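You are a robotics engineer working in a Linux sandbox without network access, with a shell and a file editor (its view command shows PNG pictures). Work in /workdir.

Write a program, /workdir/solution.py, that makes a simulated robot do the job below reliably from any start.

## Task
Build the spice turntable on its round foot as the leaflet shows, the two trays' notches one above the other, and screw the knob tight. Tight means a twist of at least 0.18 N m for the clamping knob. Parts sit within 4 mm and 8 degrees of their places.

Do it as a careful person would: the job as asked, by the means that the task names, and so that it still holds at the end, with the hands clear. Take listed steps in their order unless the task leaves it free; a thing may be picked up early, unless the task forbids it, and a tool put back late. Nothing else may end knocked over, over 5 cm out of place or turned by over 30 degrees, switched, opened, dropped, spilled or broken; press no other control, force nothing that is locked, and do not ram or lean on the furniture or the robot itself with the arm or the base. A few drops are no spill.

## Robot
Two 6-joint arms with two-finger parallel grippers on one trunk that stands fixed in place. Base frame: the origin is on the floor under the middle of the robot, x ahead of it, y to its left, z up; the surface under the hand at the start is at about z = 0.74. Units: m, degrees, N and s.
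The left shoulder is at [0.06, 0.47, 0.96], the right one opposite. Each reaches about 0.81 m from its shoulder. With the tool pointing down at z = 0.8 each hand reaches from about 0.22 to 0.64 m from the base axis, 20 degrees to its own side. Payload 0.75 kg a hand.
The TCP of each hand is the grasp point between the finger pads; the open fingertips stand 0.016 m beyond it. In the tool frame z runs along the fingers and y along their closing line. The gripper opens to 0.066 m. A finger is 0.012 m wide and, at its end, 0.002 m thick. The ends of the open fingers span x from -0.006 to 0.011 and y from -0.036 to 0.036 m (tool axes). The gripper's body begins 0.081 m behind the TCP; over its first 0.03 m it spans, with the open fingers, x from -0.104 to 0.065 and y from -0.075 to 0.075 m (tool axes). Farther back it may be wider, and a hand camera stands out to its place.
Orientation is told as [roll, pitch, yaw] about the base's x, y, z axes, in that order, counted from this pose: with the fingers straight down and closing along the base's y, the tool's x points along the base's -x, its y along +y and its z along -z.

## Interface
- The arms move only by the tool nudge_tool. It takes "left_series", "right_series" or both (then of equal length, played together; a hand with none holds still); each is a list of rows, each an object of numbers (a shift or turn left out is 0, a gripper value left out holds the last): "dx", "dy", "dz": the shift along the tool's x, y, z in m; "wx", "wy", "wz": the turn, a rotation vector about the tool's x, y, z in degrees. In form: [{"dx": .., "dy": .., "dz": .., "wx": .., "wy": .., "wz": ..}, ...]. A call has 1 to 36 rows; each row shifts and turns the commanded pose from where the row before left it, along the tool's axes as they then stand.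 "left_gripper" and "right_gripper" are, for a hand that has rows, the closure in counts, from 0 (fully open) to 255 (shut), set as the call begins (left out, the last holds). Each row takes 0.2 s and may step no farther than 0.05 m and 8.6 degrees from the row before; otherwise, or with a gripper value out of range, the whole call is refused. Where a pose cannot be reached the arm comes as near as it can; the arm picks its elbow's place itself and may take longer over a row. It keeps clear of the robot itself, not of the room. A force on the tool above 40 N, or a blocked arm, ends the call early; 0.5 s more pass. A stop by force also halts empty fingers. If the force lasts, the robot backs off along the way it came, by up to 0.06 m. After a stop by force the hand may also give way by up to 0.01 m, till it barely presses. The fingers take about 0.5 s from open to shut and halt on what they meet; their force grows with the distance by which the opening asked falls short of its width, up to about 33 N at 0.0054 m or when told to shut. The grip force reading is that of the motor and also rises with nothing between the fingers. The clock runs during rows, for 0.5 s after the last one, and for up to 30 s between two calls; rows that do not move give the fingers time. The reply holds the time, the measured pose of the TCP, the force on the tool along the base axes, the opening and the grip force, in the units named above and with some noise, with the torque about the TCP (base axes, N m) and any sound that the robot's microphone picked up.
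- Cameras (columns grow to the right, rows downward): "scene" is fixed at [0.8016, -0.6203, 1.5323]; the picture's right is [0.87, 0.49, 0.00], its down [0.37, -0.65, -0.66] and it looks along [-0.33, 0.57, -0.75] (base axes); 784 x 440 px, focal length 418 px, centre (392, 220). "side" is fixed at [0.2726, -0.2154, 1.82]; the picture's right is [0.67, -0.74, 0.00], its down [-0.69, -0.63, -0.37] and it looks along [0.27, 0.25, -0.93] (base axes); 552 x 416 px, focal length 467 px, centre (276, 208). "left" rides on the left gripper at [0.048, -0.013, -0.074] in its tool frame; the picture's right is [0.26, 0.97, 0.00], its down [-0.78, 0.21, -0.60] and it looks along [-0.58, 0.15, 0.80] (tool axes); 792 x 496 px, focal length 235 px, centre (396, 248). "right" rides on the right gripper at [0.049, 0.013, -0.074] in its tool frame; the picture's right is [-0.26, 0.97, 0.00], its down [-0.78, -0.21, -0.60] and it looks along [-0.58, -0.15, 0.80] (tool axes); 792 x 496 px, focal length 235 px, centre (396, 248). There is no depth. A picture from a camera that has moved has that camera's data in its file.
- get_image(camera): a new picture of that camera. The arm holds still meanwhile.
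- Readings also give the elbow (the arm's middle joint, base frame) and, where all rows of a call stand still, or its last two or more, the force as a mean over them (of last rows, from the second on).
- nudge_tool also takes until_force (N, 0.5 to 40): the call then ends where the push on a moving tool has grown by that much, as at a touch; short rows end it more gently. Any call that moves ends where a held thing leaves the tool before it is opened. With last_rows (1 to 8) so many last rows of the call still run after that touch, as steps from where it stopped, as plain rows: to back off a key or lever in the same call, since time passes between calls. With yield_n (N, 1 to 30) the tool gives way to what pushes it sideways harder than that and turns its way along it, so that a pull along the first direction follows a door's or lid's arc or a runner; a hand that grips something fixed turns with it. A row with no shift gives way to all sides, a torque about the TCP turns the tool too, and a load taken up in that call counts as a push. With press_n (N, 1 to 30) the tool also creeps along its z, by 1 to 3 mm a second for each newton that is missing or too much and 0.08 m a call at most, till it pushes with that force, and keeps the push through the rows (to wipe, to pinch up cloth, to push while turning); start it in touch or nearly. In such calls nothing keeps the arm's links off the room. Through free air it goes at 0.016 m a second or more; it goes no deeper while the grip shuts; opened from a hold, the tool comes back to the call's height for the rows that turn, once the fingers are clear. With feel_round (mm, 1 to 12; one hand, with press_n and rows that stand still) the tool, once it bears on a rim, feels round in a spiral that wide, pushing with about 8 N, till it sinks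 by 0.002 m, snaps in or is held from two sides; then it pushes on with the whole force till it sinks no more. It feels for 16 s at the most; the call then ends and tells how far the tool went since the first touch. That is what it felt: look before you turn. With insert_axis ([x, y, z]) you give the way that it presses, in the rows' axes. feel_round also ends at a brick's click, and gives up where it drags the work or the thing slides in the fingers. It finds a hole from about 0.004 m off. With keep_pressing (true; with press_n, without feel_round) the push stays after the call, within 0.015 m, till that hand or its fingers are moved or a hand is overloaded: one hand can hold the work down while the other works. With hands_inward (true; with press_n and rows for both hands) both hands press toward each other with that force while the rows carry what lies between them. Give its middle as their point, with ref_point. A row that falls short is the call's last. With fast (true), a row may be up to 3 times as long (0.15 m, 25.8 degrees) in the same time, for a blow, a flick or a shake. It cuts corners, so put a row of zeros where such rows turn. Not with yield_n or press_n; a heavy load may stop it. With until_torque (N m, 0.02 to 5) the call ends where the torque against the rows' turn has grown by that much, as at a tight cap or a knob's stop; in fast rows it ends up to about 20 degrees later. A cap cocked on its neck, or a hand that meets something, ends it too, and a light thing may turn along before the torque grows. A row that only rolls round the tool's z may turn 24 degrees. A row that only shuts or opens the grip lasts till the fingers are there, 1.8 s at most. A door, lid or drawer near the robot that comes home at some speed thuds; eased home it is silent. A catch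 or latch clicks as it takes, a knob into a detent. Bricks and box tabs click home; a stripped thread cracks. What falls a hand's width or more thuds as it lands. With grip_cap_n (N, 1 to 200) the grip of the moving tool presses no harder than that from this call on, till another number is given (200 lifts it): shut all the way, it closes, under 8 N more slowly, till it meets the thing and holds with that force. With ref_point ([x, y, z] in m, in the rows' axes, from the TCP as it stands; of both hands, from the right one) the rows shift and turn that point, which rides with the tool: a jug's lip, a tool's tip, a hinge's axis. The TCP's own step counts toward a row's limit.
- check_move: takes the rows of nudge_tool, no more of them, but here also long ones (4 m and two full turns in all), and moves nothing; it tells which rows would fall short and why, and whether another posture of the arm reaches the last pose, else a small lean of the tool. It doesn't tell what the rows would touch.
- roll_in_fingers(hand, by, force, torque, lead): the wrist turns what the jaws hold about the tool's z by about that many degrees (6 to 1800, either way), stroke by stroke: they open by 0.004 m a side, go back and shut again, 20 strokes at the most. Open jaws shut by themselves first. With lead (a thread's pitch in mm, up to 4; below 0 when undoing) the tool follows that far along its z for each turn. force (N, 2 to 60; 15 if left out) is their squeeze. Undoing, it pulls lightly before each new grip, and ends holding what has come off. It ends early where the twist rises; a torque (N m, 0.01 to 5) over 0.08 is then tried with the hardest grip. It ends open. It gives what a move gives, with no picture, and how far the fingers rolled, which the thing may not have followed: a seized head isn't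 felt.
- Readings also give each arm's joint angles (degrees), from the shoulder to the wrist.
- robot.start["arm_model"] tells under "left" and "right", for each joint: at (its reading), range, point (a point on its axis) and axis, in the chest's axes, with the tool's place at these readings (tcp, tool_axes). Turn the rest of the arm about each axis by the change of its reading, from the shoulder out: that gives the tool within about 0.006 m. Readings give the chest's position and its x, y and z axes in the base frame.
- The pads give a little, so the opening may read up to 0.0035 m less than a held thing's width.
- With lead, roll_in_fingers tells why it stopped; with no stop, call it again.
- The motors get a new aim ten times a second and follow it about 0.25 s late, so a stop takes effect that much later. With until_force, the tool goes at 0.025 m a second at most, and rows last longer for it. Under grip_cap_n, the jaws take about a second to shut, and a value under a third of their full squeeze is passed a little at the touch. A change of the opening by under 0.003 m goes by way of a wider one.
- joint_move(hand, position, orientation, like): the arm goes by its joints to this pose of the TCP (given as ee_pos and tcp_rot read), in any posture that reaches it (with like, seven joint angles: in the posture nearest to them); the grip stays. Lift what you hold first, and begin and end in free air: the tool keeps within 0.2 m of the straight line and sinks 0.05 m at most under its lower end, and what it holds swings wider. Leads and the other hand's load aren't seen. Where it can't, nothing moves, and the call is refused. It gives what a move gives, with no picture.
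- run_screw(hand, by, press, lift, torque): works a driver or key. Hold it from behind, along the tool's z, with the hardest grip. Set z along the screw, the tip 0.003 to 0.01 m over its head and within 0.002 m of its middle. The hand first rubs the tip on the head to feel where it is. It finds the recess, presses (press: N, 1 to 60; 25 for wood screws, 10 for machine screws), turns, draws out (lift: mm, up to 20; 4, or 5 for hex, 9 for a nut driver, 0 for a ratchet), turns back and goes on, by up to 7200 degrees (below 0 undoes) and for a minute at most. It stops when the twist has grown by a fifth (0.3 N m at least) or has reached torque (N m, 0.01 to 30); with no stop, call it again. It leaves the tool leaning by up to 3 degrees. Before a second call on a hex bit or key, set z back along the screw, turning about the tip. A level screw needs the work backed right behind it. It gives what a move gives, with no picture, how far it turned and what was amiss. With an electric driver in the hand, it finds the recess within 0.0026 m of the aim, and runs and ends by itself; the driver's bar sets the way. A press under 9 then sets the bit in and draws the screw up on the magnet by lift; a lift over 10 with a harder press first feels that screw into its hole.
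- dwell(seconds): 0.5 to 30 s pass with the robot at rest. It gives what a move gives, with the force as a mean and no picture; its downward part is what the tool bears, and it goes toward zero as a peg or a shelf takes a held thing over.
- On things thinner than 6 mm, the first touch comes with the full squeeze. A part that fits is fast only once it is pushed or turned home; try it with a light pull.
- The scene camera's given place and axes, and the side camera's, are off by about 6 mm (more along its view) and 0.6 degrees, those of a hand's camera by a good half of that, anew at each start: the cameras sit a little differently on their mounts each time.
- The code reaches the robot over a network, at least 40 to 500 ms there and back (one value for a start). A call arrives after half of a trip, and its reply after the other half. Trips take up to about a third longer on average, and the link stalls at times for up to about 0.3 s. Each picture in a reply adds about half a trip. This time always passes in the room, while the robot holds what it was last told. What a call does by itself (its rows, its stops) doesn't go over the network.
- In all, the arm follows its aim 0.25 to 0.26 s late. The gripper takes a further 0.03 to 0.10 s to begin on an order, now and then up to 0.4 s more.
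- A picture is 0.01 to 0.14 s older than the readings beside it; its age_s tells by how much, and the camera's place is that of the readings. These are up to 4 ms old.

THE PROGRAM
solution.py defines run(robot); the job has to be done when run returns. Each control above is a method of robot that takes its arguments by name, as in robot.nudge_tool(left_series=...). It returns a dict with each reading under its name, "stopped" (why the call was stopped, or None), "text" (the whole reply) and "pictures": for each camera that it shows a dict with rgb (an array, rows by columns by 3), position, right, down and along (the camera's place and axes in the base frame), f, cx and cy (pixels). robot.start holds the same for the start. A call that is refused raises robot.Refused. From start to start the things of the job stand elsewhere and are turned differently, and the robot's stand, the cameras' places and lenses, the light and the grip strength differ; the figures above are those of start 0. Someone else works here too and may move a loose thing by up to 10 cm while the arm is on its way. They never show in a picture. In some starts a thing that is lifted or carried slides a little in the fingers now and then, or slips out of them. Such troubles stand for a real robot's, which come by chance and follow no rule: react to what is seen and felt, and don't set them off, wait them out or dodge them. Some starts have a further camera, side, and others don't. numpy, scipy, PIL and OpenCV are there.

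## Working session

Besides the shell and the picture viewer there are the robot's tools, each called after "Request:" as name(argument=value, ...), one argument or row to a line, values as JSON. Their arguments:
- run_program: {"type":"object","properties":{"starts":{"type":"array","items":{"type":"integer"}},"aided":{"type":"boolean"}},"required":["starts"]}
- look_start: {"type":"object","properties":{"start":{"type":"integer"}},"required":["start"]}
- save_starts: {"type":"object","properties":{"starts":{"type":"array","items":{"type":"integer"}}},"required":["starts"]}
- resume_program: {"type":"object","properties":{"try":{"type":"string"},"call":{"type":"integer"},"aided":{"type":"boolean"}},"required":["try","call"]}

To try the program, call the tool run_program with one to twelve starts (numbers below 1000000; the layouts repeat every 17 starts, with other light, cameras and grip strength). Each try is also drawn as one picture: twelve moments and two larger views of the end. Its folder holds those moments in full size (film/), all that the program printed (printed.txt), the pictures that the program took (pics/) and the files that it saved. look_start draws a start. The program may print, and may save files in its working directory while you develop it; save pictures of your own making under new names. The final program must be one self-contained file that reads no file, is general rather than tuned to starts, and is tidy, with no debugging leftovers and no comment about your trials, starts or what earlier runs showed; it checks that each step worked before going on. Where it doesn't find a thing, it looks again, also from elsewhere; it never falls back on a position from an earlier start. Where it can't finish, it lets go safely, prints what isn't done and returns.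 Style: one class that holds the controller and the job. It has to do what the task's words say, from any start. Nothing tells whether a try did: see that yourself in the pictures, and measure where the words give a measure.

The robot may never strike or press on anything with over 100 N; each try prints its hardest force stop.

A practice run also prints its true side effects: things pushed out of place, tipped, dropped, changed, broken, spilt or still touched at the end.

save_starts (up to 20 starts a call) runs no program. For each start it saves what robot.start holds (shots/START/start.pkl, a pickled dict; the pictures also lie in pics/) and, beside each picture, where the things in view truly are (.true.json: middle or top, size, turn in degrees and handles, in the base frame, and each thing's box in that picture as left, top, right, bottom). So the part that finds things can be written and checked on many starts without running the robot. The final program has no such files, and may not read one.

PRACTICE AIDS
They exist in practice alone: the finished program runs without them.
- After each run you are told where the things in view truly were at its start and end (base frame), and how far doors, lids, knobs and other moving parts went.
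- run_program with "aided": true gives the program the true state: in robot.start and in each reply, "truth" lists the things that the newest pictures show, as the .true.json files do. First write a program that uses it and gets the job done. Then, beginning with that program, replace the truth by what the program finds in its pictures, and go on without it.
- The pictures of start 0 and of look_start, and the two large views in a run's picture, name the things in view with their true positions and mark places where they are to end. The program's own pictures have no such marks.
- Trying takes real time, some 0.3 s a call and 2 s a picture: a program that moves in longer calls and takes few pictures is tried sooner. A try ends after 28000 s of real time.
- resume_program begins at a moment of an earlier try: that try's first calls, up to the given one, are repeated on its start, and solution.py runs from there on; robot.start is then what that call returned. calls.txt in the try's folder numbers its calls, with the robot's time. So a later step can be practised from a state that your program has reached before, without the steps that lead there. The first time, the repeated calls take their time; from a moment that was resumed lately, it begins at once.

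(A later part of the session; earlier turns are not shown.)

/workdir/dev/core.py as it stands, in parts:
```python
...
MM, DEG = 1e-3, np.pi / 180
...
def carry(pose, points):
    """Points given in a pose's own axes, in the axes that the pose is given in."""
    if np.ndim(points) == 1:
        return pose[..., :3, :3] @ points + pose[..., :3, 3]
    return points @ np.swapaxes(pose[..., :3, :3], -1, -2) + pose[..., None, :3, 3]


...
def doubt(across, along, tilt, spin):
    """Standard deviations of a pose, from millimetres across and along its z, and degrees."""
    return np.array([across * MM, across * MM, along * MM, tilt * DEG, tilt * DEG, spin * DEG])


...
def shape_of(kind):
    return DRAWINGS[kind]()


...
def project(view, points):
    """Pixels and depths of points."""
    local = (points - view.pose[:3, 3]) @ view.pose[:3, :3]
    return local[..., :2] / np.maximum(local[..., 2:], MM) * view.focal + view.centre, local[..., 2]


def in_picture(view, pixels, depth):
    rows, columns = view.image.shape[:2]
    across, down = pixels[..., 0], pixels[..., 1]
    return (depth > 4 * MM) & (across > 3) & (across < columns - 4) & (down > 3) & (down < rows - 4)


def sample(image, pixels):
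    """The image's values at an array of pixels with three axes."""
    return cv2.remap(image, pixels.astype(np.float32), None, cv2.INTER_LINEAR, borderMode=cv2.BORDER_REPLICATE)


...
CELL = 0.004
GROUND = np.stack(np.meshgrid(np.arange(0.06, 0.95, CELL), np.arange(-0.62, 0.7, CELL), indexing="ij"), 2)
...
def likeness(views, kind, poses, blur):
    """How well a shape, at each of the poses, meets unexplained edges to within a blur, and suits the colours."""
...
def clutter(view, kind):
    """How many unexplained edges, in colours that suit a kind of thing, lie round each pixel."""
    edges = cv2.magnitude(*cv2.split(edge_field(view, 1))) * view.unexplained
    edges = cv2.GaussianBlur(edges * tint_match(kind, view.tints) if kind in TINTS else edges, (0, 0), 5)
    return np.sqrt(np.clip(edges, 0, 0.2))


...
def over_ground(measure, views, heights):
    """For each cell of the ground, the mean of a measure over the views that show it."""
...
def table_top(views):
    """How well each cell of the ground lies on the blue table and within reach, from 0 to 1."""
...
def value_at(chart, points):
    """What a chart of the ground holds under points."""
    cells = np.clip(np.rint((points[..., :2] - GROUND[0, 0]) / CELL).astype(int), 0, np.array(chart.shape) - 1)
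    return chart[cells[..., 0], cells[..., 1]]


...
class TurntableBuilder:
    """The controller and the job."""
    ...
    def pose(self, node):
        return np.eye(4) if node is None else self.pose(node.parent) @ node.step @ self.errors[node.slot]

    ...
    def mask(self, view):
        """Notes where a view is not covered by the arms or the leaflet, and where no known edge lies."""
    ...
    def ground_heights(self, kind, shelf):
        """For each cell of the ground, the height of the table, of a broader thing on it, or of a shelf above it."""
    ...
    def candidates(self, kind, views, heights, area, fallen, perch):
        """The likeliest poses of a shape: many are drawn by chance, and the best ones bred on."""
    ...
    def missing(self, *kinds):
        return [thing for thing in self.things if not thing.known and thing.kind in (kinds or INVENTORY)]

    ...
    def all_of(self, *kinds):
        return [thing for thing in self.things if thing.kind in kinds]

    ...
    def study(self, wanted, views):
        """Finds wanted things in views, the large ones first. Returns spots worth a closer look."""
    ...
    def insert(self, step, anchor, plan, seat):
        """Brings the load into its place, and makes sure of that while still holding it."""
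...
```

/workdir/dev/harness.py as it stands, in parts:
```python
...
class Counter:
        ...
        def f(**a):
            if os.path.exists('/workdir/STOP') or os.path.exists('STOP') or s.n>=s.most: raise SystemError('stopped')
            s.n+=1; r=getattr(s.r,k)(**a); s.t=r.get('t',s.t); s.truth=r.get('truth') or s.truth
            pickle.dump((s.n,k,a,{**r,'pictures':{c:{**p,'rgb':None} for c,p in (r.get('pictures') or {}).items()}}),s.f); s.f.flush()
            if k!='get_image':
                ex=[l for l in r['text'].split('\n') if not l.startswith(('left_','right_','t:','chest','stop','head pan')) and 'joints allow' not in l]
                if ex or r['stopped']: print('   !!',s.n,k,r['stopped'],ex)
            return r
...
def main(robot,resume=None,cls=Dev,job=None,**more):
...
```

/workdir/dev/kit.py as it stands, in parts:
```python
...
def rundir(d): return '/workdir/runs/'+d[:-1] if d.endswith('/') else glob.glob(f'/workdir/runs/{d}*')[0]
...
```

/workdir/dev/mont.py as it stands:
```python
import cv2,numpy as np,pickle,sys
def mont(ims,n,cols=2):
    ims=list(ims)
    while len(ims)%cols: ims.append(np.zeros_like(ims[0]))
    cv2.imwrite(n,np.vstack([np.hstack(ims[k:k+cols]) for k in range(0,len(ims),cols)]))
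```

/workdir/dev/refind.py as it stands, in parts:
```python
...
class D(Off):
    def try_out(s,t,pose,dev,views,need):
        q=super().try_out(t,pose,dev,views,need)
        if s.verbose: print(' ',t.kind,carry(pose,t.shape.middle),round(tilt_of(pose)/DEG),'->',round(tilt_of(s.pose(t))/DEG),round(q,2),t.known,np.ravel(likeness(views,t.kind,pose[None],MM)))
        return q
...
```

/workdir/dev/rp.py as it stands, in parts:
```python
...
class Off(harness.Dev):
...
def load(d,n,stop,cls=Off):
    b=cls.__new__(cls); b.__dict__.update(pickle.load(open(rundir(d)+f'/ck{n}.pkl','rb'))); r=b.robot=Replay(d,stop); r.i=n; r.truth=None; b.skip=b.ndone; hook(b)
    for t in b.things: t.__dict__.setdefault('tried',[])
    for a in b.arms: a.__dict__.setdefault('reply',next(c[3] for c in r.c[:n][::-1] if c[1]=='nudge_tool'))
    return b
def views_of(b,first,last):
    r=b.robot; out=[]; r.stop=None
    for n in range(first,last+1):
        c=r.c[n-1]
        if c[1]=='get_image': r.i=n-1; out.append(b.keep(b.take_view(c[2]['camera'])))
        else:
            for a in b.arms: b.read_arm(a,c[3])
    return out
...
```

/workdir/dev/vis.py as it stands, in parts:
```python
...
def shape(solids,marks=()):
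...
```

```bash
cd /workdir; cat > solution.py <<'E'
import sys;sys.path.insert(0,'/workdir/dev')
from harness import *
def run(robot): main(robot,most_troubles=3,until='pole')
E
cat dev/refind.py; cat src/32_search.py
```

```text
# python3 dev/refind.py RUN kind first last : search for one part in the given calls' views
import sys; sys.path.insert(0,'/workdir/dev')
from rp import *
class D(Off):
    def try_out(s,t,pose,dev,views,need):
        q=super().try_out(t,pose,dev,views,need)
        if s.verbose: print(' ',t.kind,carry(pose,t.shape.middle),round(tilt_of(pose)/DEG),'->',round(tilt_of(s.pose(t))/DEG),round(q,2),t.known,np.ravel(likeness(views,t.kind,pose[None],MM)))
        return q
def refind(d,kind,first,last,verbose=False):
    d+='/'; ck=max(m for m in (int(f.split('ck')[-1][:-4]) for f in glob.glob(rundir(d)+'/ck*')) if m<=first)
    b=load(d,ck,None,D); b.verbose=verbose; T=[t for c in b.robot.c[first:last+12] for t in c[3].get('truth') or [] if kind_of(t)==kind]
    th=max((t for t in b.all_of(kind) if not t.built),key=lambda t:min(norm(carry(b.pose(t),t.shape.middle)-u['centre']) for u in T))
    b.forget(th); th.dropped=True; th.tried=[np.eye(4)]; V=views_of(b,first,last); TurntableBuilder.study(b,[th],V)
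    print(d,kind,first,last,harness.err(T,kind,b.pose(th))+' T%d'%(tilt_of(b.pose(th))/DEG) if th.known else 'MISSING'); return b,V
if __name__=='__main__': refind(sys.argv[1],sys.argv[2],int(sys.argv[3]),int(sys.argv[4]),len(sys.argv)>5)
# ---------------------------------------------------------------- searching pictures for a shape

SIGHTS = thin_out(unit(np.random.default_rng(0).normal(size=(4000, 3))), 150)
CELL = 0.004
GROUND = np.stack(np.meshgrid(np.arange(0.06, 0.95, CELL), np.arange(-0.62, 0.7, CELL), indexing="ij"), 2)
# The means and the spreads of the small parts' tints. A divider's face is lighter when it lies flat.
TINTS = {
    "divider": [((-0.45, -0.1, -0.03), (0.2, 0.16, 0.025)), ((0.33, -0.2, -0.01), (0.13, 0.14, 0.025))],
    "pole": [((0.15, 0.36, 0.01), (0.25, 0.1, 0.02))], "support": [((-0.1, 0.35, 0.0), (0.22, 0.07, 0.015))],
    "tube": [((-0.05, 0.5, 0.015), (0.25, 0.3, 0.025))], "knob": [((-0.6, 0.28, -0.02), (0.3, 0.08, 0.015))],
    "bearing": [((0.0, 0.55, -0.05), (0.22, 0.3, 0.022))], "collar": [((-0.2, 1.0, 0.2), (0.4, 0.28, 0.07))],
}


@lru_cache(None)
def sketch(kind, sight, count=40):
    """Points on a shape's edges as it shows from one of the sights, then points a little farther along."""
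    shape = shape_of(kind)
    eye = shape.middle + 0.7 * SIGHTS[sight]
    edges, rim = showing_edges(shape, eye)
    points, steps = shape.start[edges] + shape.step[edges] / 2, shape.step[edges]
    seen = ~hidden(eye, points, [(shape, np.eye(4))])
    weights = norm(np.cross(steps, SIGHTS[sight]), axis=1) * (1 + rim[edges]) * seen
    which = np.searchsorted(np.cumsum(weights), (np.arange(count) + 0.5) / count * weights.sum())
    return np.r_[points[which], points[which] + MM * unit(steps[which])].astype(np.float32)


def tints(view):
    """Each pixel's lightness, warmth and greenness against the table's colour."""
    pixels, depth = project(view, np.dstack([GROUND, np.full(GROUND.shape[:2], TABLE)]))
    colours = sample(view.image, pixels)[in_picture(view, pixels, depth) & (sample(view.uncovered, pixels) > 0.9)]
    colours = colours[colours[:, 2] > colours[:, 0]]
    table = np.median(colours, 0) if len(colours) > 50 else np.float32([105, 125, 142])
    red, green, blue = np.log((cv2.GaussianBlur(view.image, (0, 0), 1) + 10) / (table + 10)).transpose(2, 0, 1)
    return np.dstack([green, red - blue, green - (red + blue) / 2])


def tint_match(kind, values):
    """How well tints suit a kind of part, from 0 to 1."""
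    strays = [np.square(values - mean) @ (1 / 12 / spread ** 2) for mean, spread in np.float32(TINTS[kind])]
    near = 1 / (1 + np.min(strays, 0))
    return near * near * near


def presence(shape, sights):
    """How broad a shape shows along sights given in its own axes. Edge on, it would pass for any straight line."""
    sides = 1 / np.ptp(shape.points, axis=0)
    return np.minimum(np.abs(unit(sights)) @ unit(sides) / 0.5, 1) ** 2


def likeness(views, kind, poses, blur):
    """How well a shape, at each of the poses, meets unexplained edges to within a blur, and suits the colours."""
    shape = shape_of(kind)
    middles = carry(poses, shape.middle)
    scores, colours, weights = np.zeros((3, len(poses)))
    for view in views:
        pixels, depth = project(view, middles)
        shown = in_picture(view, pixels, depth - 0.02)
        if not shown.any():
            continue
        scale = 2 ** int(np.clip(np.log2(blur * view.focal / np.median(depth[shown])), 0, 4))
        field = edge_field(view, scale)
        rays = np.einsum("ij,ijk->ik", view.pose[:3, 3] - middles[shown], poses[shown, :3, :3])
        sights, which = np.unique(np.argmax(rays @ SIGHTS.T, 1), return_inverse=True)
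        local = carry(np.float32(inverse(view.pose) @ poses[shown]), np.array([sketch(kind, s) for s in sights])[which])
        local = local[..., :2] / np.maximum(local[..., 2:], MM) * np.float32(view.focal) + np.float32(view.centre)
        first, second = np.split(local, 2, 1)
        met = np.einsum("ijk,ijk->ij", sample(field, (first + 0.5) / scale - 0.5), -doubled(unit(second - first)))
        weight = np.sqrt(view.focal / np.maximum(depth[shown], 0.15) * MM)
        score = np.mean(met * sample(view.unexplained, first), 1)
        seen = weight * sample(view.uncovered, first[:, ::3]).mean(1)
        if kind in TINTS:
            inside = sample(view.tints, 0.72 * first[:, ::3] + 0.28 * pixels[shown, None])
            score *= 0.15 + tint_match(kind, inside).mean(1)
            colours[shown] += seen * tint_match(kind, inside.mean(1))
        scores[shown] += weight * score * presence(shape, rays)
        weights[shown] += seen
    return scores / (weights + 1), colours / (weights + 1e-6)


def clutter(view, kind):
    """How many unexplained edges, in colours that suit a kind of thing, lie round each pixel."""
    edges = cv2.magnitude(*cv2.split(edge_field(view, 1))) * view.unexplained
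    edges = cv2.GaussianBlur(edges * tint_match(kind, view.tints) if kind in TINTS else edges, (0, 0), 5)
    return np.sqrt(np.clip(edges, 0, 0.2))


def blue(view):
    return np.float32(view.image[..., 2] > view.image[..., 0] + 3)


def wood(view):
    return np.clip((view.image[..., 0] - view.image[..., 2] - 20) / 40, 0, 1)


def over_ground(measure, views, heights):
    """For each cell of the ground, the mean of a measure over the views that show it."""
    total = count = 0
    for view in views:
        pixels, depth = project(view, np.dstack([GROUND, heights + 0.012]))
        shown = in_picture(view, pixels, depth) * sample(view.uncovered, pixels)
        total, count = total + shown * sample(measure(view), pixels), count + shown
    return total / (count + 0.5)


def table_top(views):
    """How well each cell of the ground lies on the blue table and within reach, from 0 to 1."""
    cells = np.uint8(over_ground(blue, views, np.full(GROUND.shape[:2], TABLE - 0.012)) > 0.45)
    cells = cv2.findNonZero(cv2.erode(cells, np.ones((7, 7))))
    x, y = GROUND.transpose(2, 0, 1)
    top = np.float32(np.hypot(x - 0.06, np.abs(y) - 0.47) < 0.8) * (x > STAND_EDGE + 0.01)
    if cells is not None:
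        top *= cv2.fillConvexPoly(np.zeros_like(top), cv2.convexHull(cells), 1)
    return cv2.GaussianBlur(top, (0, 0), 0.025 / CELL, borderType=cv2.BORDER_CONSTANT) ** 3


def value_at(chart, points):
    """What a chart of the ground holds under points."""
    cells = np.clip(np.rint((points[..., :2] - GROUND[0, 0]) / CELL).astype(int), 0, np.array(chart.shape) - 1)
    return chart[cells[..., 0], cells[..., 1]]


def at_rest(shape, poses, heights, perch=0.0):
    """The poses, raised or lowered till the shape touches the ground or is perched at most so high above it."""
    points = carry(poses, shape.points)
    depths = (value_at(heights, points) - points[..., 2]).max(1)
    return shift(np.outer(np.clip(0, depths, depths + perch), Z)) @ poses


def leaders(shape, poses, scores, apart, count):
    """The best of the poses that lie apart from each other or, for a broad shape, are turned differently."""
    mark = shape.middle + X * shape.breadth / 2 * (shape.breadth > 0.1)
    marks, scores, chosen = carry(poses, mark), scores.copy(), []
    while len(chosen) < count and np.isfinite(scores.max()):
        chosen.append(scores.argmax())
        scores[norm(marks - marks[chosen[-1]], axis=1) < apart] = -np.inf
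    return chosen
```

Request:
run_program(
  starts=[118,33,67,135],
  aided=true,
)

```text
start 118: the program ran to its end; ended at 1381 s after 437 calls; force stops 0; side effects: none; picture: runs/045_start118/film.png
truly, at the start (base frame, m): turntable foot middle [0.489, 0.044, 0.763], turned -102.0 degrees; ball bearing middle [0.539, 0.181, 0.755], turned 132.0 degrees; turntable pole middle [0.508, -0.52, 0.751], turned -16.0 degrees; tray support middle [0.322, 0.327, 0.753], turned -114.0 degrees; tray divider middle [0.43, 0.405, 0.771], turned 0.0 degrees; tray divider middle [0.43, 0.46, 0.771], turned 0.0 degrees; turntable tray middle [0.595, 0.38, 0.765], turned -90.0 degrees; spacer tube middle [0.672, 0.096, 0.77], turned 81.0 degrees; tray support middle [0.412, -0.089, 0.765], turned 96.0 degrees; tray divider middle [0.43, -0.285, 0.771], turned 0.0 degrees; tray divider middle [0.43, -0.34, 0.771], turned 0.0 degrees; turntable tray middle [0.673, -0.276, 0.765], turned -180.0 degrees; top collar middle [0.346, -0.206, 0.748], turned -171.0 degrees; clamping knob middle [0.354, 0.147, 0.752], turned -12.0 degrees; parts board middle [0.545, 0.345, 0.754], turned -90.0 degrees; parts board middle [0.545, -0.225, 0.764], turned -90.0 degrees
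truly, at the end (base frame, m): turntable foot middle [0.303, 0.02, 0.763], turned -89.0 degrees; ball bearing middle [0.303, 0.02, 0.788], turned 61.0 degrees; turntable pole middle [0.508, -0.52, 0.751], turned -16.0 degrees; tray support middle [0.322, 0.327, 0.753], turned -114.0 degrees; tray divider middle [0.43, 0.405, 0.771], turned 0.0 degrees; tray divider middle [0.43, 0.46, 0.771], turned 0.0 degrees; turntable tray middle [0.595, 0.38, 0.765], turned -90.0 degrees; spacer tube middle [0.672, 0.096, 0.77], turned 81.0 degrees; tray support middle [0.412, -0.089, 0.765], turned 96.0 degrees; tray divider middle [0.43, -0.285, 0.771], turned 0.0 degrees; tray divider middle [0.43, -0.34, 0.771], turned 0.0 degrees; turntable tray middle [0.673, -0.276, 0.765], turned -180.0 degrees; top collar middle [0.346, -0.206, 0.748], turned -171.0 degrees; clamping knob middle [0.277, 0.226, 0.752], turned 46.0 degrees; parts board middle [0.545, 0.345, 0.754], turned -90.0 degrees

start 33: the program ran to its end; ended at 341 s after 155 calls; force stops 0; side effects: none; picture: runs/045_start33/film.png
truly, at the start (base frame, m): turntable foot middle [0.489, 0.044, 0.763], turned -102.0 degrees; ball bearing middle [0.539, 0.181, 0.755], turned 132.0 degrees; turntable pole middle [0.508, -0.52, 0.751], turned -16.0 degrees; tray support middle [0.322, 0.327, 0.753], turned -114.0 degrees; tray divider middle [0.43, 0.405, 0.771], turned 0.0 degrees; tray divider middle [0.43, 0.46, 0.771], turned 0.0 degrees; turntable tray middle [0.595, 0.38, 0.765], turned -90.0 degrees; spacer tube middle [0.672, 0.096, 0.77], turned 81.0 degrees; tray support middle [0.412, -0.089, 0.765], turned 96.0 degrees; tray divider middle [0.43, -0.285, 0.771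], turned 0.0 degrees; tray divider middle [0.43, -0.34, 0.771], turned 0.0 degrees; turntable tray middle [0.673, -0.276, 0.765], turned -180.0 degrees; top collar middle [0.346, -0.206, 0.748], turned -171.0 degrees; clamping knob middle [0.354, 0.147, 0.752], turned -12.0 degrees; parts board middle [0.545, 0.345, 0.754], turned -90.0 degrees; parts board middle [0.545, -0.225, 0.764], turned -90.0 degrees
truly, at the end (base frame, m): turntable foot middle [0.302, 0.026, 0.763], turned -101.0 degrees; ball bearing middle [0.303, 0.025, 0.788], turned 79.0 degrees; turntable pole middle [0.302, 0.025, 0.877], turned -158.0 degrees; tray support middle [0.322, 0.327, 0.753], turned -114.0 degrees; tray divider middle [0.43, 0.405, 0.771], turned 0.0 degrees; tray divider middle [0.43, 0.46, 0.771], turned 0.0 degrees; turntable tray middle [0.595, 0.38, 0.765], turned -90.0 degrees; spacer tube middle [0.672, 0.096, 0.77], turned 81.0 degrees; tray support middle [0.412, -0.089, 0.765], turned 96.0 degrees; tray divider middle [0.43, -0.285, 0.771], turned 0.0 degrees; tray divider middle [0.43, -0.34, 0.771], turned 0.0 degrees; turntable tray middle [0.673, -0.276, 0.765], turned -180.0 degrees; top collar middle [0.346, -0.206, 0.748], turned -171.0 degrees; clamping knob middle [0.28, 0.233, 0.752], turned 19.0 degrees; parts board middle [0.545, 0.345, 0.754], turned -90.0 degrees; parts board middle [0.545, -0.225, 0.764], turned -90.0 degrees

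start 67: the program ran to its end; ended at 449 s after 194 calls; force stops 0; side effects: none; picture: runs/045_start67/film.png
truly, at the start (base frame, m): turntable foot middle [0.489, 0.044, 0.763], turned -102.0 degrees; ball bearing middle [0.539, 0.181, 0.755], turned 132.0 degrees; turntable pole middle [0.508, -0.52, 0.751], turned -16.0 degrees; tray support middle [0.322, 0.327, 0.753], turned -114.0 degrees; tray divider middle [0.43, 0.405, 0.771], turned 0.0 degrees; tray divider middle [0.43, 0.46, 0.771], turned 0.0 degrees; turntable tray middle [0.595, 0.38, 0.765], turned -90.0 degrees; spacer tube middle [0.672, 0.096, 0.77], turned 81.0 degrees; tray support middle [0.412, -0.089, 0.765], turned 96.0 degrees; tray divider middle [0.43, -0.285, 0.771], turned 0.0 degrees; tray divider middle [0.43, -0.34, 0.771], turned 0.0 degrees; turntable tray middle [0.673, -0.276, 0.765], turned -180.0 degrees; top collar middle [0.346, -0.206, 0.748], turned -171.0 degrees; clamping knob middle [0.354, 0.147, 0.752], turned -12.0 degrees; parts board middle [0.545, -0.225, 0.764], turned -90.0 degrees; parts board middle [0.545, 0.345, 0.754], turned -90.0 degrees
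truly, at the end (base frame, m): turntable foot middle [0.311, 0.025, 0.763], turned -91.0 degrees; ball bearing middle [0.311, 0.024, 0.788], turned 85.0 degrees; turntable pole middle [0.31, 0.024, 0.877], turned -163.0 degrees; tray support middle [0.322, 0.327, 0.753], turned -114.0 degrees; tray divider middle [0.43, 0.405, 0.771], turned 0.0 degrees; tray divider middle [0.43, 0.46, 0.771], turned 0.0 degrees; turntable tray middle [0.595, 0.38, 0.765], turned -90.0 degrees; spacer tube middle [0.672, 0.096, 0.77], turned 81.0 degrees; tray support middle [0.412, -0.089, 0.765], turned 96.0 degrees; tray divider middle [0.43, -0.285, 0.771], turned 0.0 degrees; tray divider middle [0.43, -0.34, 0.771], turned 0.0 degrees; turntable tray middle [0.673, -0.276, 0.765], turned -180.0 degrees; top collar middle [0.346, -0.206, 0.748], turned -171.0 degrees; clamping knob middle [0.286, 0.228, 0.752], turned -9.0 degrees; parts board middle [0.545, 0.345, 0.754], turned -90.0 degrees; parts board middle [0.545, -0.225, 0.764], turned -90.0 degrees

start 135: the program ran to its end; ended at 1295 s after 462 calls; force stops 0; side effects: none; picture: runs/045_start135/film.png
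truly, at the start (base frame, m): turntable foot middle [0.489, 0.044, 0.763], turned -102.0 degrees; ball bearing middle [0.539, 0.181, 0.755], turned 132.0 degrees; turntable pole middle [0.508, -0.52, 0.751], turned -16.0 degrees; tray support middle [0.322, 0.327, 0.753], turned -114.0 degrees; tray divider middle [0.43, 0.405, 0.771], turned 0.0 degrees; tray divider middle [0.43, 0.46, 0.771], turned 0.0 degrees; turntable tray middle [0.595, 0.38, 0.765], turned -90.0 degrees; spacer tube middle [0.672, 0.096, 0.77], turned 81.0 degrees; tray support middle [0.412, -0.089, 0.765], turned 96.0 degrees; tray divider middle [0.43, -0.285, 0.771], turned 0.0 degrees; tray divider middle [0.43, -0.34, 0.771], turned 0.0 degrees; turntable tray middle [0.673, -0.276, 0.765], turned -180.0 degrees; top collar middle [0.346, -0.206, 0.748], turned -171.0 degrees; clamping knob middle [0.354, 0.147, 0.752], turned -12.0 degrees; parts board middle [0.545, -0.225, 0.764], turned -90.0 degrees; parts board middle [0.545, 0.345, 0.754], turned -90.0 degrees
truly, at the end (base frame, m): turntable foot middle [0.305, 0.027, 0.763], turned -102.0 degrees; ball bearing middle [0.305, 0.027, 0.788], turned 78.0 degrees; turntable pole middle [0.305, 0.027, 0.877], turned -158.0 degrees; tray support middle [0.322, 0.327, 0.753], turned -114.0 degrees; tray divider middle [0.43, 0.405, 0.771], turned 0.0 degrees; tray divider middle [0.43, 0.46, 0.771], turned 0.0 degrees; turntable tray middle [0.595, 0.38, 0.765], turned -90.0 degrees; spacer tube middle [0.672, 0.096, 0.77], turned 81.0 degrees; tray support middle [0.412, -0.089, 0.765], turned 96.0 degrees; tray divider middle [0.43, -0.285, 0.771], turned 0.0 degrees; tray divider middle [0.43, -0.34, 0.771], turned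 0.0 degrees; turntable tray middle [0.673, -0.276, 0.765], turned -180.0 degrees; top collar middle [0.346, -0.206, 0.748], turned -171.0 degrees; clamping knob middle [0.277, 0.23, 0.752], turned -56.0 degrees; parts board middle [0.545, 0.345, 0.754], turned -90.0 degrees; parts board middle [0.545, -0.225, 0.764], turned -90.0 degrees
```

```bash
cd /workdir; export OMP_NUM_THREADS=1; ./g 045 | cut -c1-230 | awk '/^---/{n=0} {n++; if(n<14 || /TROUBLE|seat|pole:e/) print}'; cat dev/rp.py | head -60
```

```text
--- 045_start118
[8 11s] ## study 11 righ:e6 left:e5 leaf: tray:e7 tray:e7 foot:e6 divi:MISSING divi:MISSING divi:MISSING divi:MISSING pole:MISSING supp:MISSING supp:MISSING tube:MISSING bear:MISSING coll:MISSING knob
[26 47s] ## study 111111111011 righ:e6 left:e3 leaf: tray:e3 tray:e6 foot:e6 divi:e5 divi:e5 divi:e5T2 divi:e3 pole:MISSING supp:e3 supp:MISSING tube:MISSING bear:e5t21T20 coll:e5 knob:e4
[40 105s] ## study 11111111111111111111 righ:e5 left:e4 leaf: tray:e4 tray:e6 foot:e5 divi:e5 divi:e5 divi:e5T2 divi:e3 pole:MISSING supp:e3 supp:e5 tube:MISSING bear:e5t21T20 coll:e5 knob:e4
[50 156s] ## study 11111111111111111111111111 righ: left:e4 leaf:e21 tray:e5 tray:e4 foot:e5 divi:e5 divi:e5 divi:e5T2 divi:e3 pole:MISSING supp:e3 supp:e5 tube:MISSING bear:e5t21T20 coll:e5 knob:e4
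[68 215s] ## study 111111111111111111111111111111111111 righ:e5 left:e5 leaf: tray:e5 tray:e4 foot:e5 divi:e5 divi:e5 divi:e5T2 divi:e3 pole:MISSING supp:e3 supp:e5 tube:MISSING bear:e5t21T20 coll:e5 
[78 264s] ## study 111111111111111111111111111111111111111111 righ: left:e5 leaf: tray:e5 tray:e5 foot:e5 divi:e5 divi:e5 divi:e5T2 divi:e3 pole:MISSING supp:e3 supp:e5 tube:MISSING bear:e5t21T20 coll
[88 312s] ## study 111111111111111111111111111111111111111111111111 righ:e5 left: leaf: tray:e5 tray:e5 foot:e5 divi:e5 divi:e5 divi:e5T2 divi:e3 pole:MISSING supp:e3 supp:e5 tube:MISSING bear:e5t21T2
[185 476s] ## seat bearing bear[0 0 788]y61.0t0
[191 484s] ## study 1111 pole:MISSING tube:e4
[209 523s] ## study 11111111111111 pole:MISSING tube:e4
[215 548s] ## study 111111111111111111 pole:MISSING tube:e4
[221 581s] ## study 1111111111111111111111 pole:MISSING tube:e4
[251 706s] ### TROUBLE a pole is not found ['install', 'located']
[315 951s] ### TROUBLE a pole is not found ['install', 'located']
[379 1196s] ### TROUBLE a pole is not found ['install', 'located']
[437 1380s] ## study 1111111111111111111111111111111111 pole:e961t94T90
[437 1380s] ### TROUBLE there is no way to take the pole ['install', 'prepare']
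--- 045_start135
[8 9s] ## study 11 righ:e4 left:e12 leaf: tray:e11 tray:MISSING foot:e7 divi:MISSING divi:MISSING divi:MISSING divi:MISSING pole:MISSING supp:MISSING supp:MISSING tube:MISSING bear:MISSING coll:MISSIN
[26 42s] ## study 111111111011 righ:e2 left:e4 leaf: tray:e3 tray:e3 foot:e2 divi:e3 divi:e2T3 divi:e3 divi:e3 pole:MISSING supp:e3 supp:e2 tube:e2 bear:e2t21T21 coll:e3 knob:e2
[40 94s] ## study 11111111111111111111 righ:e2 left:e3 leaf: tray:e3 tray:e3 foot:e2 divi:e3 divi:e2T3 divi:e3 divi:e3 pole:MISSING supp:e3 supp:e2 tube:e2 bear:e2t21T21 coll:e3 knob:e2
[50 140s] ## study 11111111111111111111111111 righ:e2 left:e3 leaf: tray:e3 tray:e2 foot:e2 divi:e3 divi:e2T3 divi:e3 divi:e3 pole:MISSING supp:e3 supp:e2 tube:e2 bear:e2t21T21 coll:e3 knob:e2
[68 198s] ## study 111111111111111111111111111111111111 righ:e2 left:e3 leaf: tray:e3 tray:e2 foot:e2 divi:e2 divi:e2T3 divi:e3 divi:e3 pole:MISSING supp:e3 supp:e2 tube:e2 bear:e2t21T21 coll:e3 knob:
[74 237s] ## study 1111111111111111111111111111111111111111 righ: left:e3 leaf: tray:e3 tray:e2 foot:e2 divi:e2 divi:e2T3 divi:e3 divi:e3 pole:MISSING supp:e3 supp:e2 tube:e2 bear:e2t21T21 coll:e3 kno
[84 285s] ## study 1111111111111111111111111111111111111111111111 righ:e2 left:e3 leaf: tray:e3 tray:e2 foot:e2 divi:e2 divi:e2T3 divi:e3 divi:e3 pole:MISSING supp:e3 supp:e2 tube:e2 bear:e2t21T21 col
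[164 420s] ## seat bearing bear[1 0 788]y75.0t0
[166 420s] ## study 11 pole:MISSING
[184 449s] ## study 111111110111 pole:MISSING
[198 486s] ## study 11111111011111111111 pole:MISSING
[208 522s] ## study 11111111011111111111111111 pole:MISSING
[242 652s] ### TROUBLE a pole is not found ['install', 'located']
[322 906s] ### TROUBLE a pole is not found ['install', 'located']
[402 1170s] ### TROUBLE a pole is not found ['install', 'located']
[424 1230s] ## study 111111111111 pole:e3t94T94
[462 1295s] ## seat pole pole[0 0 877]y-158.0t0
--- 045_start33
[8 11s] ## study 11 righ:e8 left:e10 leaf: tray:e9 tray:e8 foot:e8 divi:MISSING divi:MISSING divi:MISSING divi:MISSING pole:MISSING supp:MISSING supp:MISSING tube:MISSING bear:MISSING coll:MISSING kno
[26 45s] ## study 111111111111 righ:e2 left:e2 leaf: tray:e2 tray:e2 foot:e2 divi:e1 divi:e2 divi:e2T2 divi:MISSING pole:e1t94T94 supp:e1 supp:e1 tube:e2 bear:MISSING coll:e1 knob:e3
[44 113s] ## study 1111111111111111111111 righ: left:e3 leaf:e23 tray:e2 tray:e2 foot:MISSING divi:e2 divi:e3 divi:e3T3 divi:e2 pole:e1t94T94 supp:e3 supp:e2 tube:e3 bear:e2t21T158 coll:e2 knob:e3
[50 150s] ## study 11111111111111111111111111 righ:e2 left:e3 leaf: tray:e2 tray:e2 foot:e3 divi:e2 divi:e3 divi:e3T2 divi:e2 pole:e1t94T94 supp:e2 supp:e2 tube:e3 bear:e2t21T158 coll:e2 knob:e3
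[121 285s] ## seat bearing bear[1 -1 788]y78.0t0
[155 340s] ## seat pole pole[0 -1 877]y-158.0t0
### CRASH
 if name==s.until: raise SystemError('until')
SystemError: until
=== real 491 cpu 172
--- 045_start67
[8 9s] ## study 11 righ:e3 left:e7 leaf: tray:e9 tray:MISSING foot:e5 divi:MISSING divi:MISSING divi:MISSING divi:MISSING pole:MISSING supp:MISSING supp:MISSING tube:MISSING bear:MISSING coll:MISSING 
[26 42s] ## study 111111111111 righ:e5 left:e6 leaf: tray:e6 tray:e6 foot:e6 divi:e5 divi:e5 divi:e6 divi:e7T2 pole:MISSING supp:e6 supp:e5 tube:e6 bear:MISSING coll:e5 knob:e5
[40 96s] ## study 11111111111111111111 righ: left:e7 leaf:e28 tray:e6 tray:e6 foot:e6 divi:e6 divi:e5 divi:e6 divi:e7T2 pole:MISSING supp:e6 supp:e6 tube:e6 bear:e6t21T20 coll:e5 knob:e6
[54 154s] ## study 1111111111111111111111111111 righ:e6 left:e7 leaf: tray:e7 tray:e6 foot:e6 divi:e6 divi:e5 divi:e7 divi:e8T2 pole:MISSING supp:e7 supp:e6 tube:e7 bear:e6t21T20 coll:e5 knob:e6
[72 212s] ## study 11111111111111111111111111111111111111 righ:e6 left:e7 leaf: tray:e7 tray:e6 foot:e6 divi:e6 divi:e5 divi:e6 divi:e7T2 pole:MISSING supp:e6 supp:e6 tube:e7 bear:e6t21T20 coll:e5 kno
[82 260s] ## study 11111111111111111111111111111111111111111111 righ:e6 left:e7 leaf: tray:e7 tray:e6 foot:e6 divi:e6 divi:e5 divi:e6 divi:e7T2 pole:e4t94T94 supp:e6 supp:e6 tube:e7 bear:e6t21T20 coll
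[161 394s] ## seat bearing bear[-1 0 788]y85.0t0
[194 448s] ## seat pole pole[-1 -1 877]y-163.0t0
### CRASH
 if name==s.until: raise SystemError('until')
SystemError: until
=== real 863 cpu 352
# offline replay from a checkpoint: b=load('033_start22',374,stop)
import sys; sys.path.insert(0,'/workdir/dev')
from kit import *
import harness
class Off(harness.Dev):
    def say(s,*a):
        if s.loud: print(f'[{s.robot.i}]',*a)
    def take_in(s,v): return TurntableBuilder.take_in(s,v)
    def note_done(s,name):
        if s.skip: s.skip-=1
def load(d,n,stop,cls=Off):
    b=cls.__new__(cls); b.__dict__.update(pickle.load(open(rundir(d)+f'/ck{n}.pkl','rb'))); r=b.robot=Replay(d,stop); r.i=n; r.truth=None; b.skip=b.ndone; hook(b)
    for t in b.things: t.__dict__.setdefault('tried',[])
    for a in b.arms: a.__dict__.setdefault('reply',next(c[3] for c in r.c[:n][::-1] if c[1]=='nudge_tool'))
    return b
def views_of(b,first,last):
    r=b.robot; out=[]; r.stop=None
    for n in range(first,last+1):
        c=r.c[n-1]
        if c[1]=='get_image': r.i=n-1; out.append(b.keep(b.take_view(c[2]['camera'])))
        else:
            for a in b.arms: b.read_arm(a,c[3])
    return out
def upto(d,n,cls=Off,**k):
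    ck=max(m for m in (int(f.split('ck')[-1][:-4]) for f in glob.glob(rundir(d)+'/ck*')) if m<=n)
    b=load(d,ck,n,cls); b.__dict__.update(k); b.draw=lambda v:None
    try: b.run()
    except KeyboardInterrupt: pass
    return b
```

```bash
cd /workdir; export OMP_NUM_THREADS=1; cat dev/kit.py | head -70; ls runs/045_start118/ck*; cat dev/bench.sh
```

```text
import sys,pickle,time,os,json
sys.path.insert(0,'/workdir/dev'); sys.path.insert(0,'/workdir')
from core import *
from mont import mont
np.set_printoptions(suppress=True,linewidth=200,precision=2)
def start_of(s): return Record(start=pickle.load(open(f'/workdir/shots/{s}/start.pkl','rb')))
def kind_of(t):
    k=t['name'].split()[-1]
    return ('left board' if t['centre'][1]>0 else 'right board') if k=='board' else k
def true_pose(t): return shift([*t['centre'][:2],t['foot_top_z'][0]])@turn(Z,t['yaw']*DEG)
def from_truth(b,tr,sig=doubt(.5,.3,.1,.4)):
    for t in tr:
        if kind_of(t) in DRAWINGS and not t['tilt']: b.add_thing(kind_of(t),true_pose(t),sig)
def picture(b,view,things=None,k=1,balls=None,crop=None):
    im=cv2.resize(np.ascontiguousarray(view.image[...,::-1]),None,fx=k,fy=k,interpolation=cv2.INTER_CUBIC); im=(255*(np.clip(im,0,255)/255.)**.75).astype(np.uint8)
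    known=[t for t in b.things if t.known]; bl=[(t.shape,b.pose(t)) for t in known]+view.fingers
    for sh,po in (bl if things is None else [(t.shape,b.pose(t)) for t in things]):
        o=outline(view,sh,po,bl,most=3000)
        for u in (project(view,carry(po,o.local))[0]+.5)*k-.5: cv2.circle(im,(int(round(u[0])),int(round(u[1]))),0 if k<3 else 1,(0,255,0),-1)
    if balls is not None:
        uv,z=project(view,balls[:,:3])
        for u,d,r in zip((uv+.5)*k,z,balls[:,3]):
            if d>.02: cv2.circle(im,(int(u[0]),int(u[1])),int(r*view.focal/d*k),(0,200,255),1)
    if crop is not None:
        u=(project(view,np.array(crop[0]))[0]+.5)*k; im=cv2.getRectSubPix(im,(crop[1],crop[2]),(float(round(u[0]))+.5,float(round(u[1]))+.5))
    return np.ascontiguousarray(im[::-1,::-1]) if view.name in('left','right') else im
import glob
def rundir(d): return '/workdir/runs/'+d[:-1] if d.endswith('/') else glob.glob(f'/workdir/runs/{d}*')[0]
def calls(d):
    f=open(rundir(d)+'/calls.pkl','rb'); out=[]
    try:
        while 1: out.append(pickle.load(f))
    except EOFError: return out
class Replay:
    """plays back a try's replies in order"""
    Refused=ValueError
    def __init__(s,d,stop=None):
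        s.c=calls(d); s.d=rundir(d); s.i=0; s.stop=stop; s.start=pickle.load(open(s.d+'/start.pkl','rb')) if os.path.exists(s.d+'/start.pkl') else {}
        fs=sorted(glob.glob(s.d+'/pics/*.png'),key=lambda f:int(os.path.basename(f).split('_')[0])); g=[c for c in s.c if c[1]=='get_image']; s.files={c[0]:f for c,f in zip(g,fs[-len(g):])}
    def reply(s,n):
        n,kk,aa,r=s.c[n-1]
        if kk=='get_image': r={**r,'pictures':{aa['camera']:{**r['pictures'][aa['camera']],'rgb':cv2.imread(s.files[n])[...,::-1]}}}
        return r
    def __getattr__(s,k):
        def f(**a):
            if s.i==s.stop: raise KeyboardInterrupt
            assert s.c[s.i][1]==k,(s.c[s.i][:2],k); s.i+=1; return s.reply(s.i)
        return f

def hook(b):
    import core
    core.print=lambda *a: b.note_trouble(a[1]) if a[0]=='Trouble:' else b.note_done(a[1]) if a[0]=='Done:' else print(*a)
runs/045_start118/ck135.pkl
runs/045_start118/ck185.pkl
runs/045_start118/ck6.pkl
export OMP_NUM_THREADS=1; cd /workdir; (python3 dev/bench.py 0 2 >/tmp/a.txt 2>&1 & python3 dev/bench.py 1 2 > /tmp/b.txt 2>&1; wait); cat /tmp/a.txt /tmp/b.txt | tr '|' '\n' | sed 's/^ //' | sort | tr '\n' '|'
```

```bash
cd /workdir; export OMP_NUM_THREADS=1; cat > dev/pole16.py <<'E'
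import sys; sys.path.insert(0,'/workdir/dev')
from rp import *
from refind import D
def true_pole():
    sh=shape_of('pole'); out=[]
    # from a run in which it was found
    b=pickle.load(open(glob.glob('/workdir/runs/045_start33/ck1[0-2]*')[0],'rb'))
    o=Off.__new__(Off); o.__dict__.update(b); t=o.all_of('pole')[0]; return o.pose(t)
def prep(d,last=26):
    d+='/'; ck=min(int(f.split('ck')[-1][:-4]) for f in glob.glob(rundir(d)+'/ck*'))
    b=load(d,ck,None,D); b.verbose=False; b.robot.truth=b.robot.start.get('truth'); w=b.missing(); V=views_of(b,ck+1,ck+2)
    TurntableBuilder.study(b,w,V); V+=views_of(b,ck+3,last); TurntableBuilder.study(b,w,V); return b,[v for v in V if v.good]
if __name__=='__main__':
  P=true_pole(); print(P)
  for d in sys.argv[1:]:
    b,V=prep(d); t=b.all_of('pole')[0]; print(d,'found',t.known); t.known=False
    for v in V: b.mask(v)
    H=b.ground_heights('pole',None); area=table_top(V); mid=carry(P,t.shape.middle)
    ch=cv2.GaussianBlur(over_ground(lambda v:clutter(v,'pole'),V,H)*area,(0,0),t.shape.breadth/3/CELL)**4; ch/=ch.sum()
    print(' area',value_at(area,mid),'chance within 2cm',ch[norm(GROUND-mid[:2],axis=2)<.02].sum())
    q=b.try_out(t,P,doubt(40,40,8,10),V,np.inf); Q=t.fitted; print(' fit',q,[np.ravel(likeness(V,'pole',Q[None],bl*MM)) for bl in (1.2,3)])
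    for v in V:
        px,dp=project(v,carry(Q,np.outer(np.linspace(.06,.19,8),Z)))
        if in_picture(v,px,dp).all(): print('   ',v.name,np.round(dp.mean(),2),sample(v.tints,px[None])[0].mean(0),np.ravel(likeness([v],'pole',Q[None],3*MM)))
    for k in range(3):
        C=b.candidates('pole',V,H,area,True,0); print(' cand',[(carry(c,t.shape.middle),round(float(likeness(V,'pole',c[None],1.2*MM)[0][0]),3),round(float(value_at(area,carry(c,t.shape.middle))),2)) for c in C])
    cv2.imwrite(f'/workdir/v/area_{d}.png',np.hstack([area*255,255*(ch/ch.max())**.25]))
E
python3 dev/pole16.py 045_start118 045_start67 > /tmp/a.txt 2>&1 & python3 dev/pole16.py 045_start135 045_start33 > /tmp/b.txt 2>&1; wait; cat /tmp/a.txt /tmp/b.txt
```

```text
[ WARN:0@44.923] global loadsave.cpp:1063 imwrite_ Unsupported depth image for selected encoder is fallbacked to CV_8U.
[[ 0.01 -0.95 -0.3   0.54]
 [-0.08  0.3  -0.95 -0.41]
 [ 1.    0.04 -0.07  0.76]
 [ 0.    0.    0.    1.  ]]
045_start118 found False
 area 0.533094 chance within 2cm 0.0019906985
 fit 0.7013152776516978 [array([0.2 , 0.66]), array([0.22, 0.66])]
    scene 1.27 [ 0.66  0.2  -0.01] [0.1  0.59]
    left 0.45 [-0.85  0.32 -0.02] [0. 0.]
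    right 0.42 [-0.37  0.33  0.01] [0.07 0.4 ]
    right 0.25 [0.29 0.37 0.01] [0.2  0.94]
    scene 1.27 [ 0.67  0.2  -0.  ] [0.1  0.61]
 cand [(array([ 0.51, -0.51,  0.76]), 0.18, 0.76), (array([ 0.52, -0.49,  0.75]), 0.131, 0.95)]
 cand [(array([ 0.52, -0.5 ,  0.75]), 0.184, 0.87), (array([ 0.53, -0.47,  0.76]), 0.115, 1.0)]
 cand [(array([ 0.52, -0.5 ,  0.76]), 0.162, 0.91), (array([ 0.53, -0.47,  0.76]), 0.119, 1.0)]
045_start67 found False
 area 0.533094 chance within 2cm 0.0070652803
 fit 0.725168589390064 [array([0.22, 0.59]), array([0.22, 0.59])]
    scene 0.84 [ 0.36  0.19 -0.03] [0.08 0.37]
    side 1.05 [0.15 0.28 0.01] [0.1  0.66]
    left 0.45 [-0.3   0.28 -0.02] [0. 0.]
    right 0.42 [-0.36  0.34  0.  ] [0.07 0.43]
    right 0.25 [0.25 0.37 0.01] [0.22 0.95]
    scene 0.84 [ 0.36  0.19 -0.03] [0.08 0.36]
    side 1.05 [0.15 0.28 0.01] [0.1  0.66]
 cand [(array([ 0.51, -0.5 ,  0.75]), 0.22, 0.91)]
 cand [(array([ 0.52, -0.48,  0.75]), 0.205, 0.97), (array([ 0.52, -0.46,  0.76]), 0.16, 1.0)]
 cand [(array([ 0.51, -0.5 ,  0.75]), 0.22, 0.91), (array([ 0.52, -0.48,  0.76]), 0.178, 0.99)]
[ WARN:0@40.780] global loadsave.cpp:1063 imwrite_ Unsupported depth image for selected encoder is fallbacked to CV_8U.
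[[ 0.01 -0.95 -0.3   0.54]
 [-0.08  0.3  -0.95 -0.41]
 [ 1.    0.04 -0.07  0.76]
 [ 0.    0.    0.    1.  ]]
045_start135 found False
 area 0.6936157 chance within 2cm 0.013844229
 fit 0.7197085178956752 [array([0.25, 0.74]), array([0.26, 0.74])]
    scene 0.94 [0.5  0.31 0.  ] [0.17 0.72]
    side 1.27 [0.63 0.31 0.01] [0.09 0.9 ]
    left 0.46 [-0.98  0.25 -0.02] [0. 0.]
    right 0.43 [-0.3   0.32  0.01] [0.08 0.46]
    right 0.25 [0.19 0.35 0.01] [0.21 0.92]
    right 0.44 [-0.31  0.28 -0.  ] [0.04 0.35]
    scene 0.94 [0.51 0.31 0.  ] [0.17 0.73]
    side 1.27 [0.63 0.31 0.01] [0.09 0.9 ]
 cand [(array([ 0.51, -0.5 ,  0.76]), 0.237, 0.93)]
 cand [(array([ 0.51, -0.51,  0.76]), 0.248, 0.91)]
 cand [(array([ 0.51, -0.5 ,  0.76]), 0.237, 0.93)]
045_start33 found False
 area 0.61652064 chance within 2cm 0.0070440713
 fit 0.5820304825596433 [array([0.17, 0.69]), array([0.17, 0.69])]
    scene 1.35 [-0.01  0.39  0.  ] [0.11 0.87]
    left 0.45 [-1.09  0.39 -0.01] [0. 0.]
    right 0.42 [-0.32  0.3   0.  ] [0.07 0.4 ]
    scene 1.35 [-0.    0.39  0.01] [0.11 0.87]
 cand [(array([ 0.51, -0.5 ,  0.76]), 0.14, 0.93), (array([ 0.51, -0.48,  0.76]), 0.114, 0.99)]
 cand [(array([ 0.51, -0.5 ,  0.76]), 0.14, 0.91)]
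 cand [(array([ 0.51, -0.5 ,  0.76]), 0.141, 0.91), (array([ 0.51, -0.48,  0.77]), 0.121, 0.99)]
```

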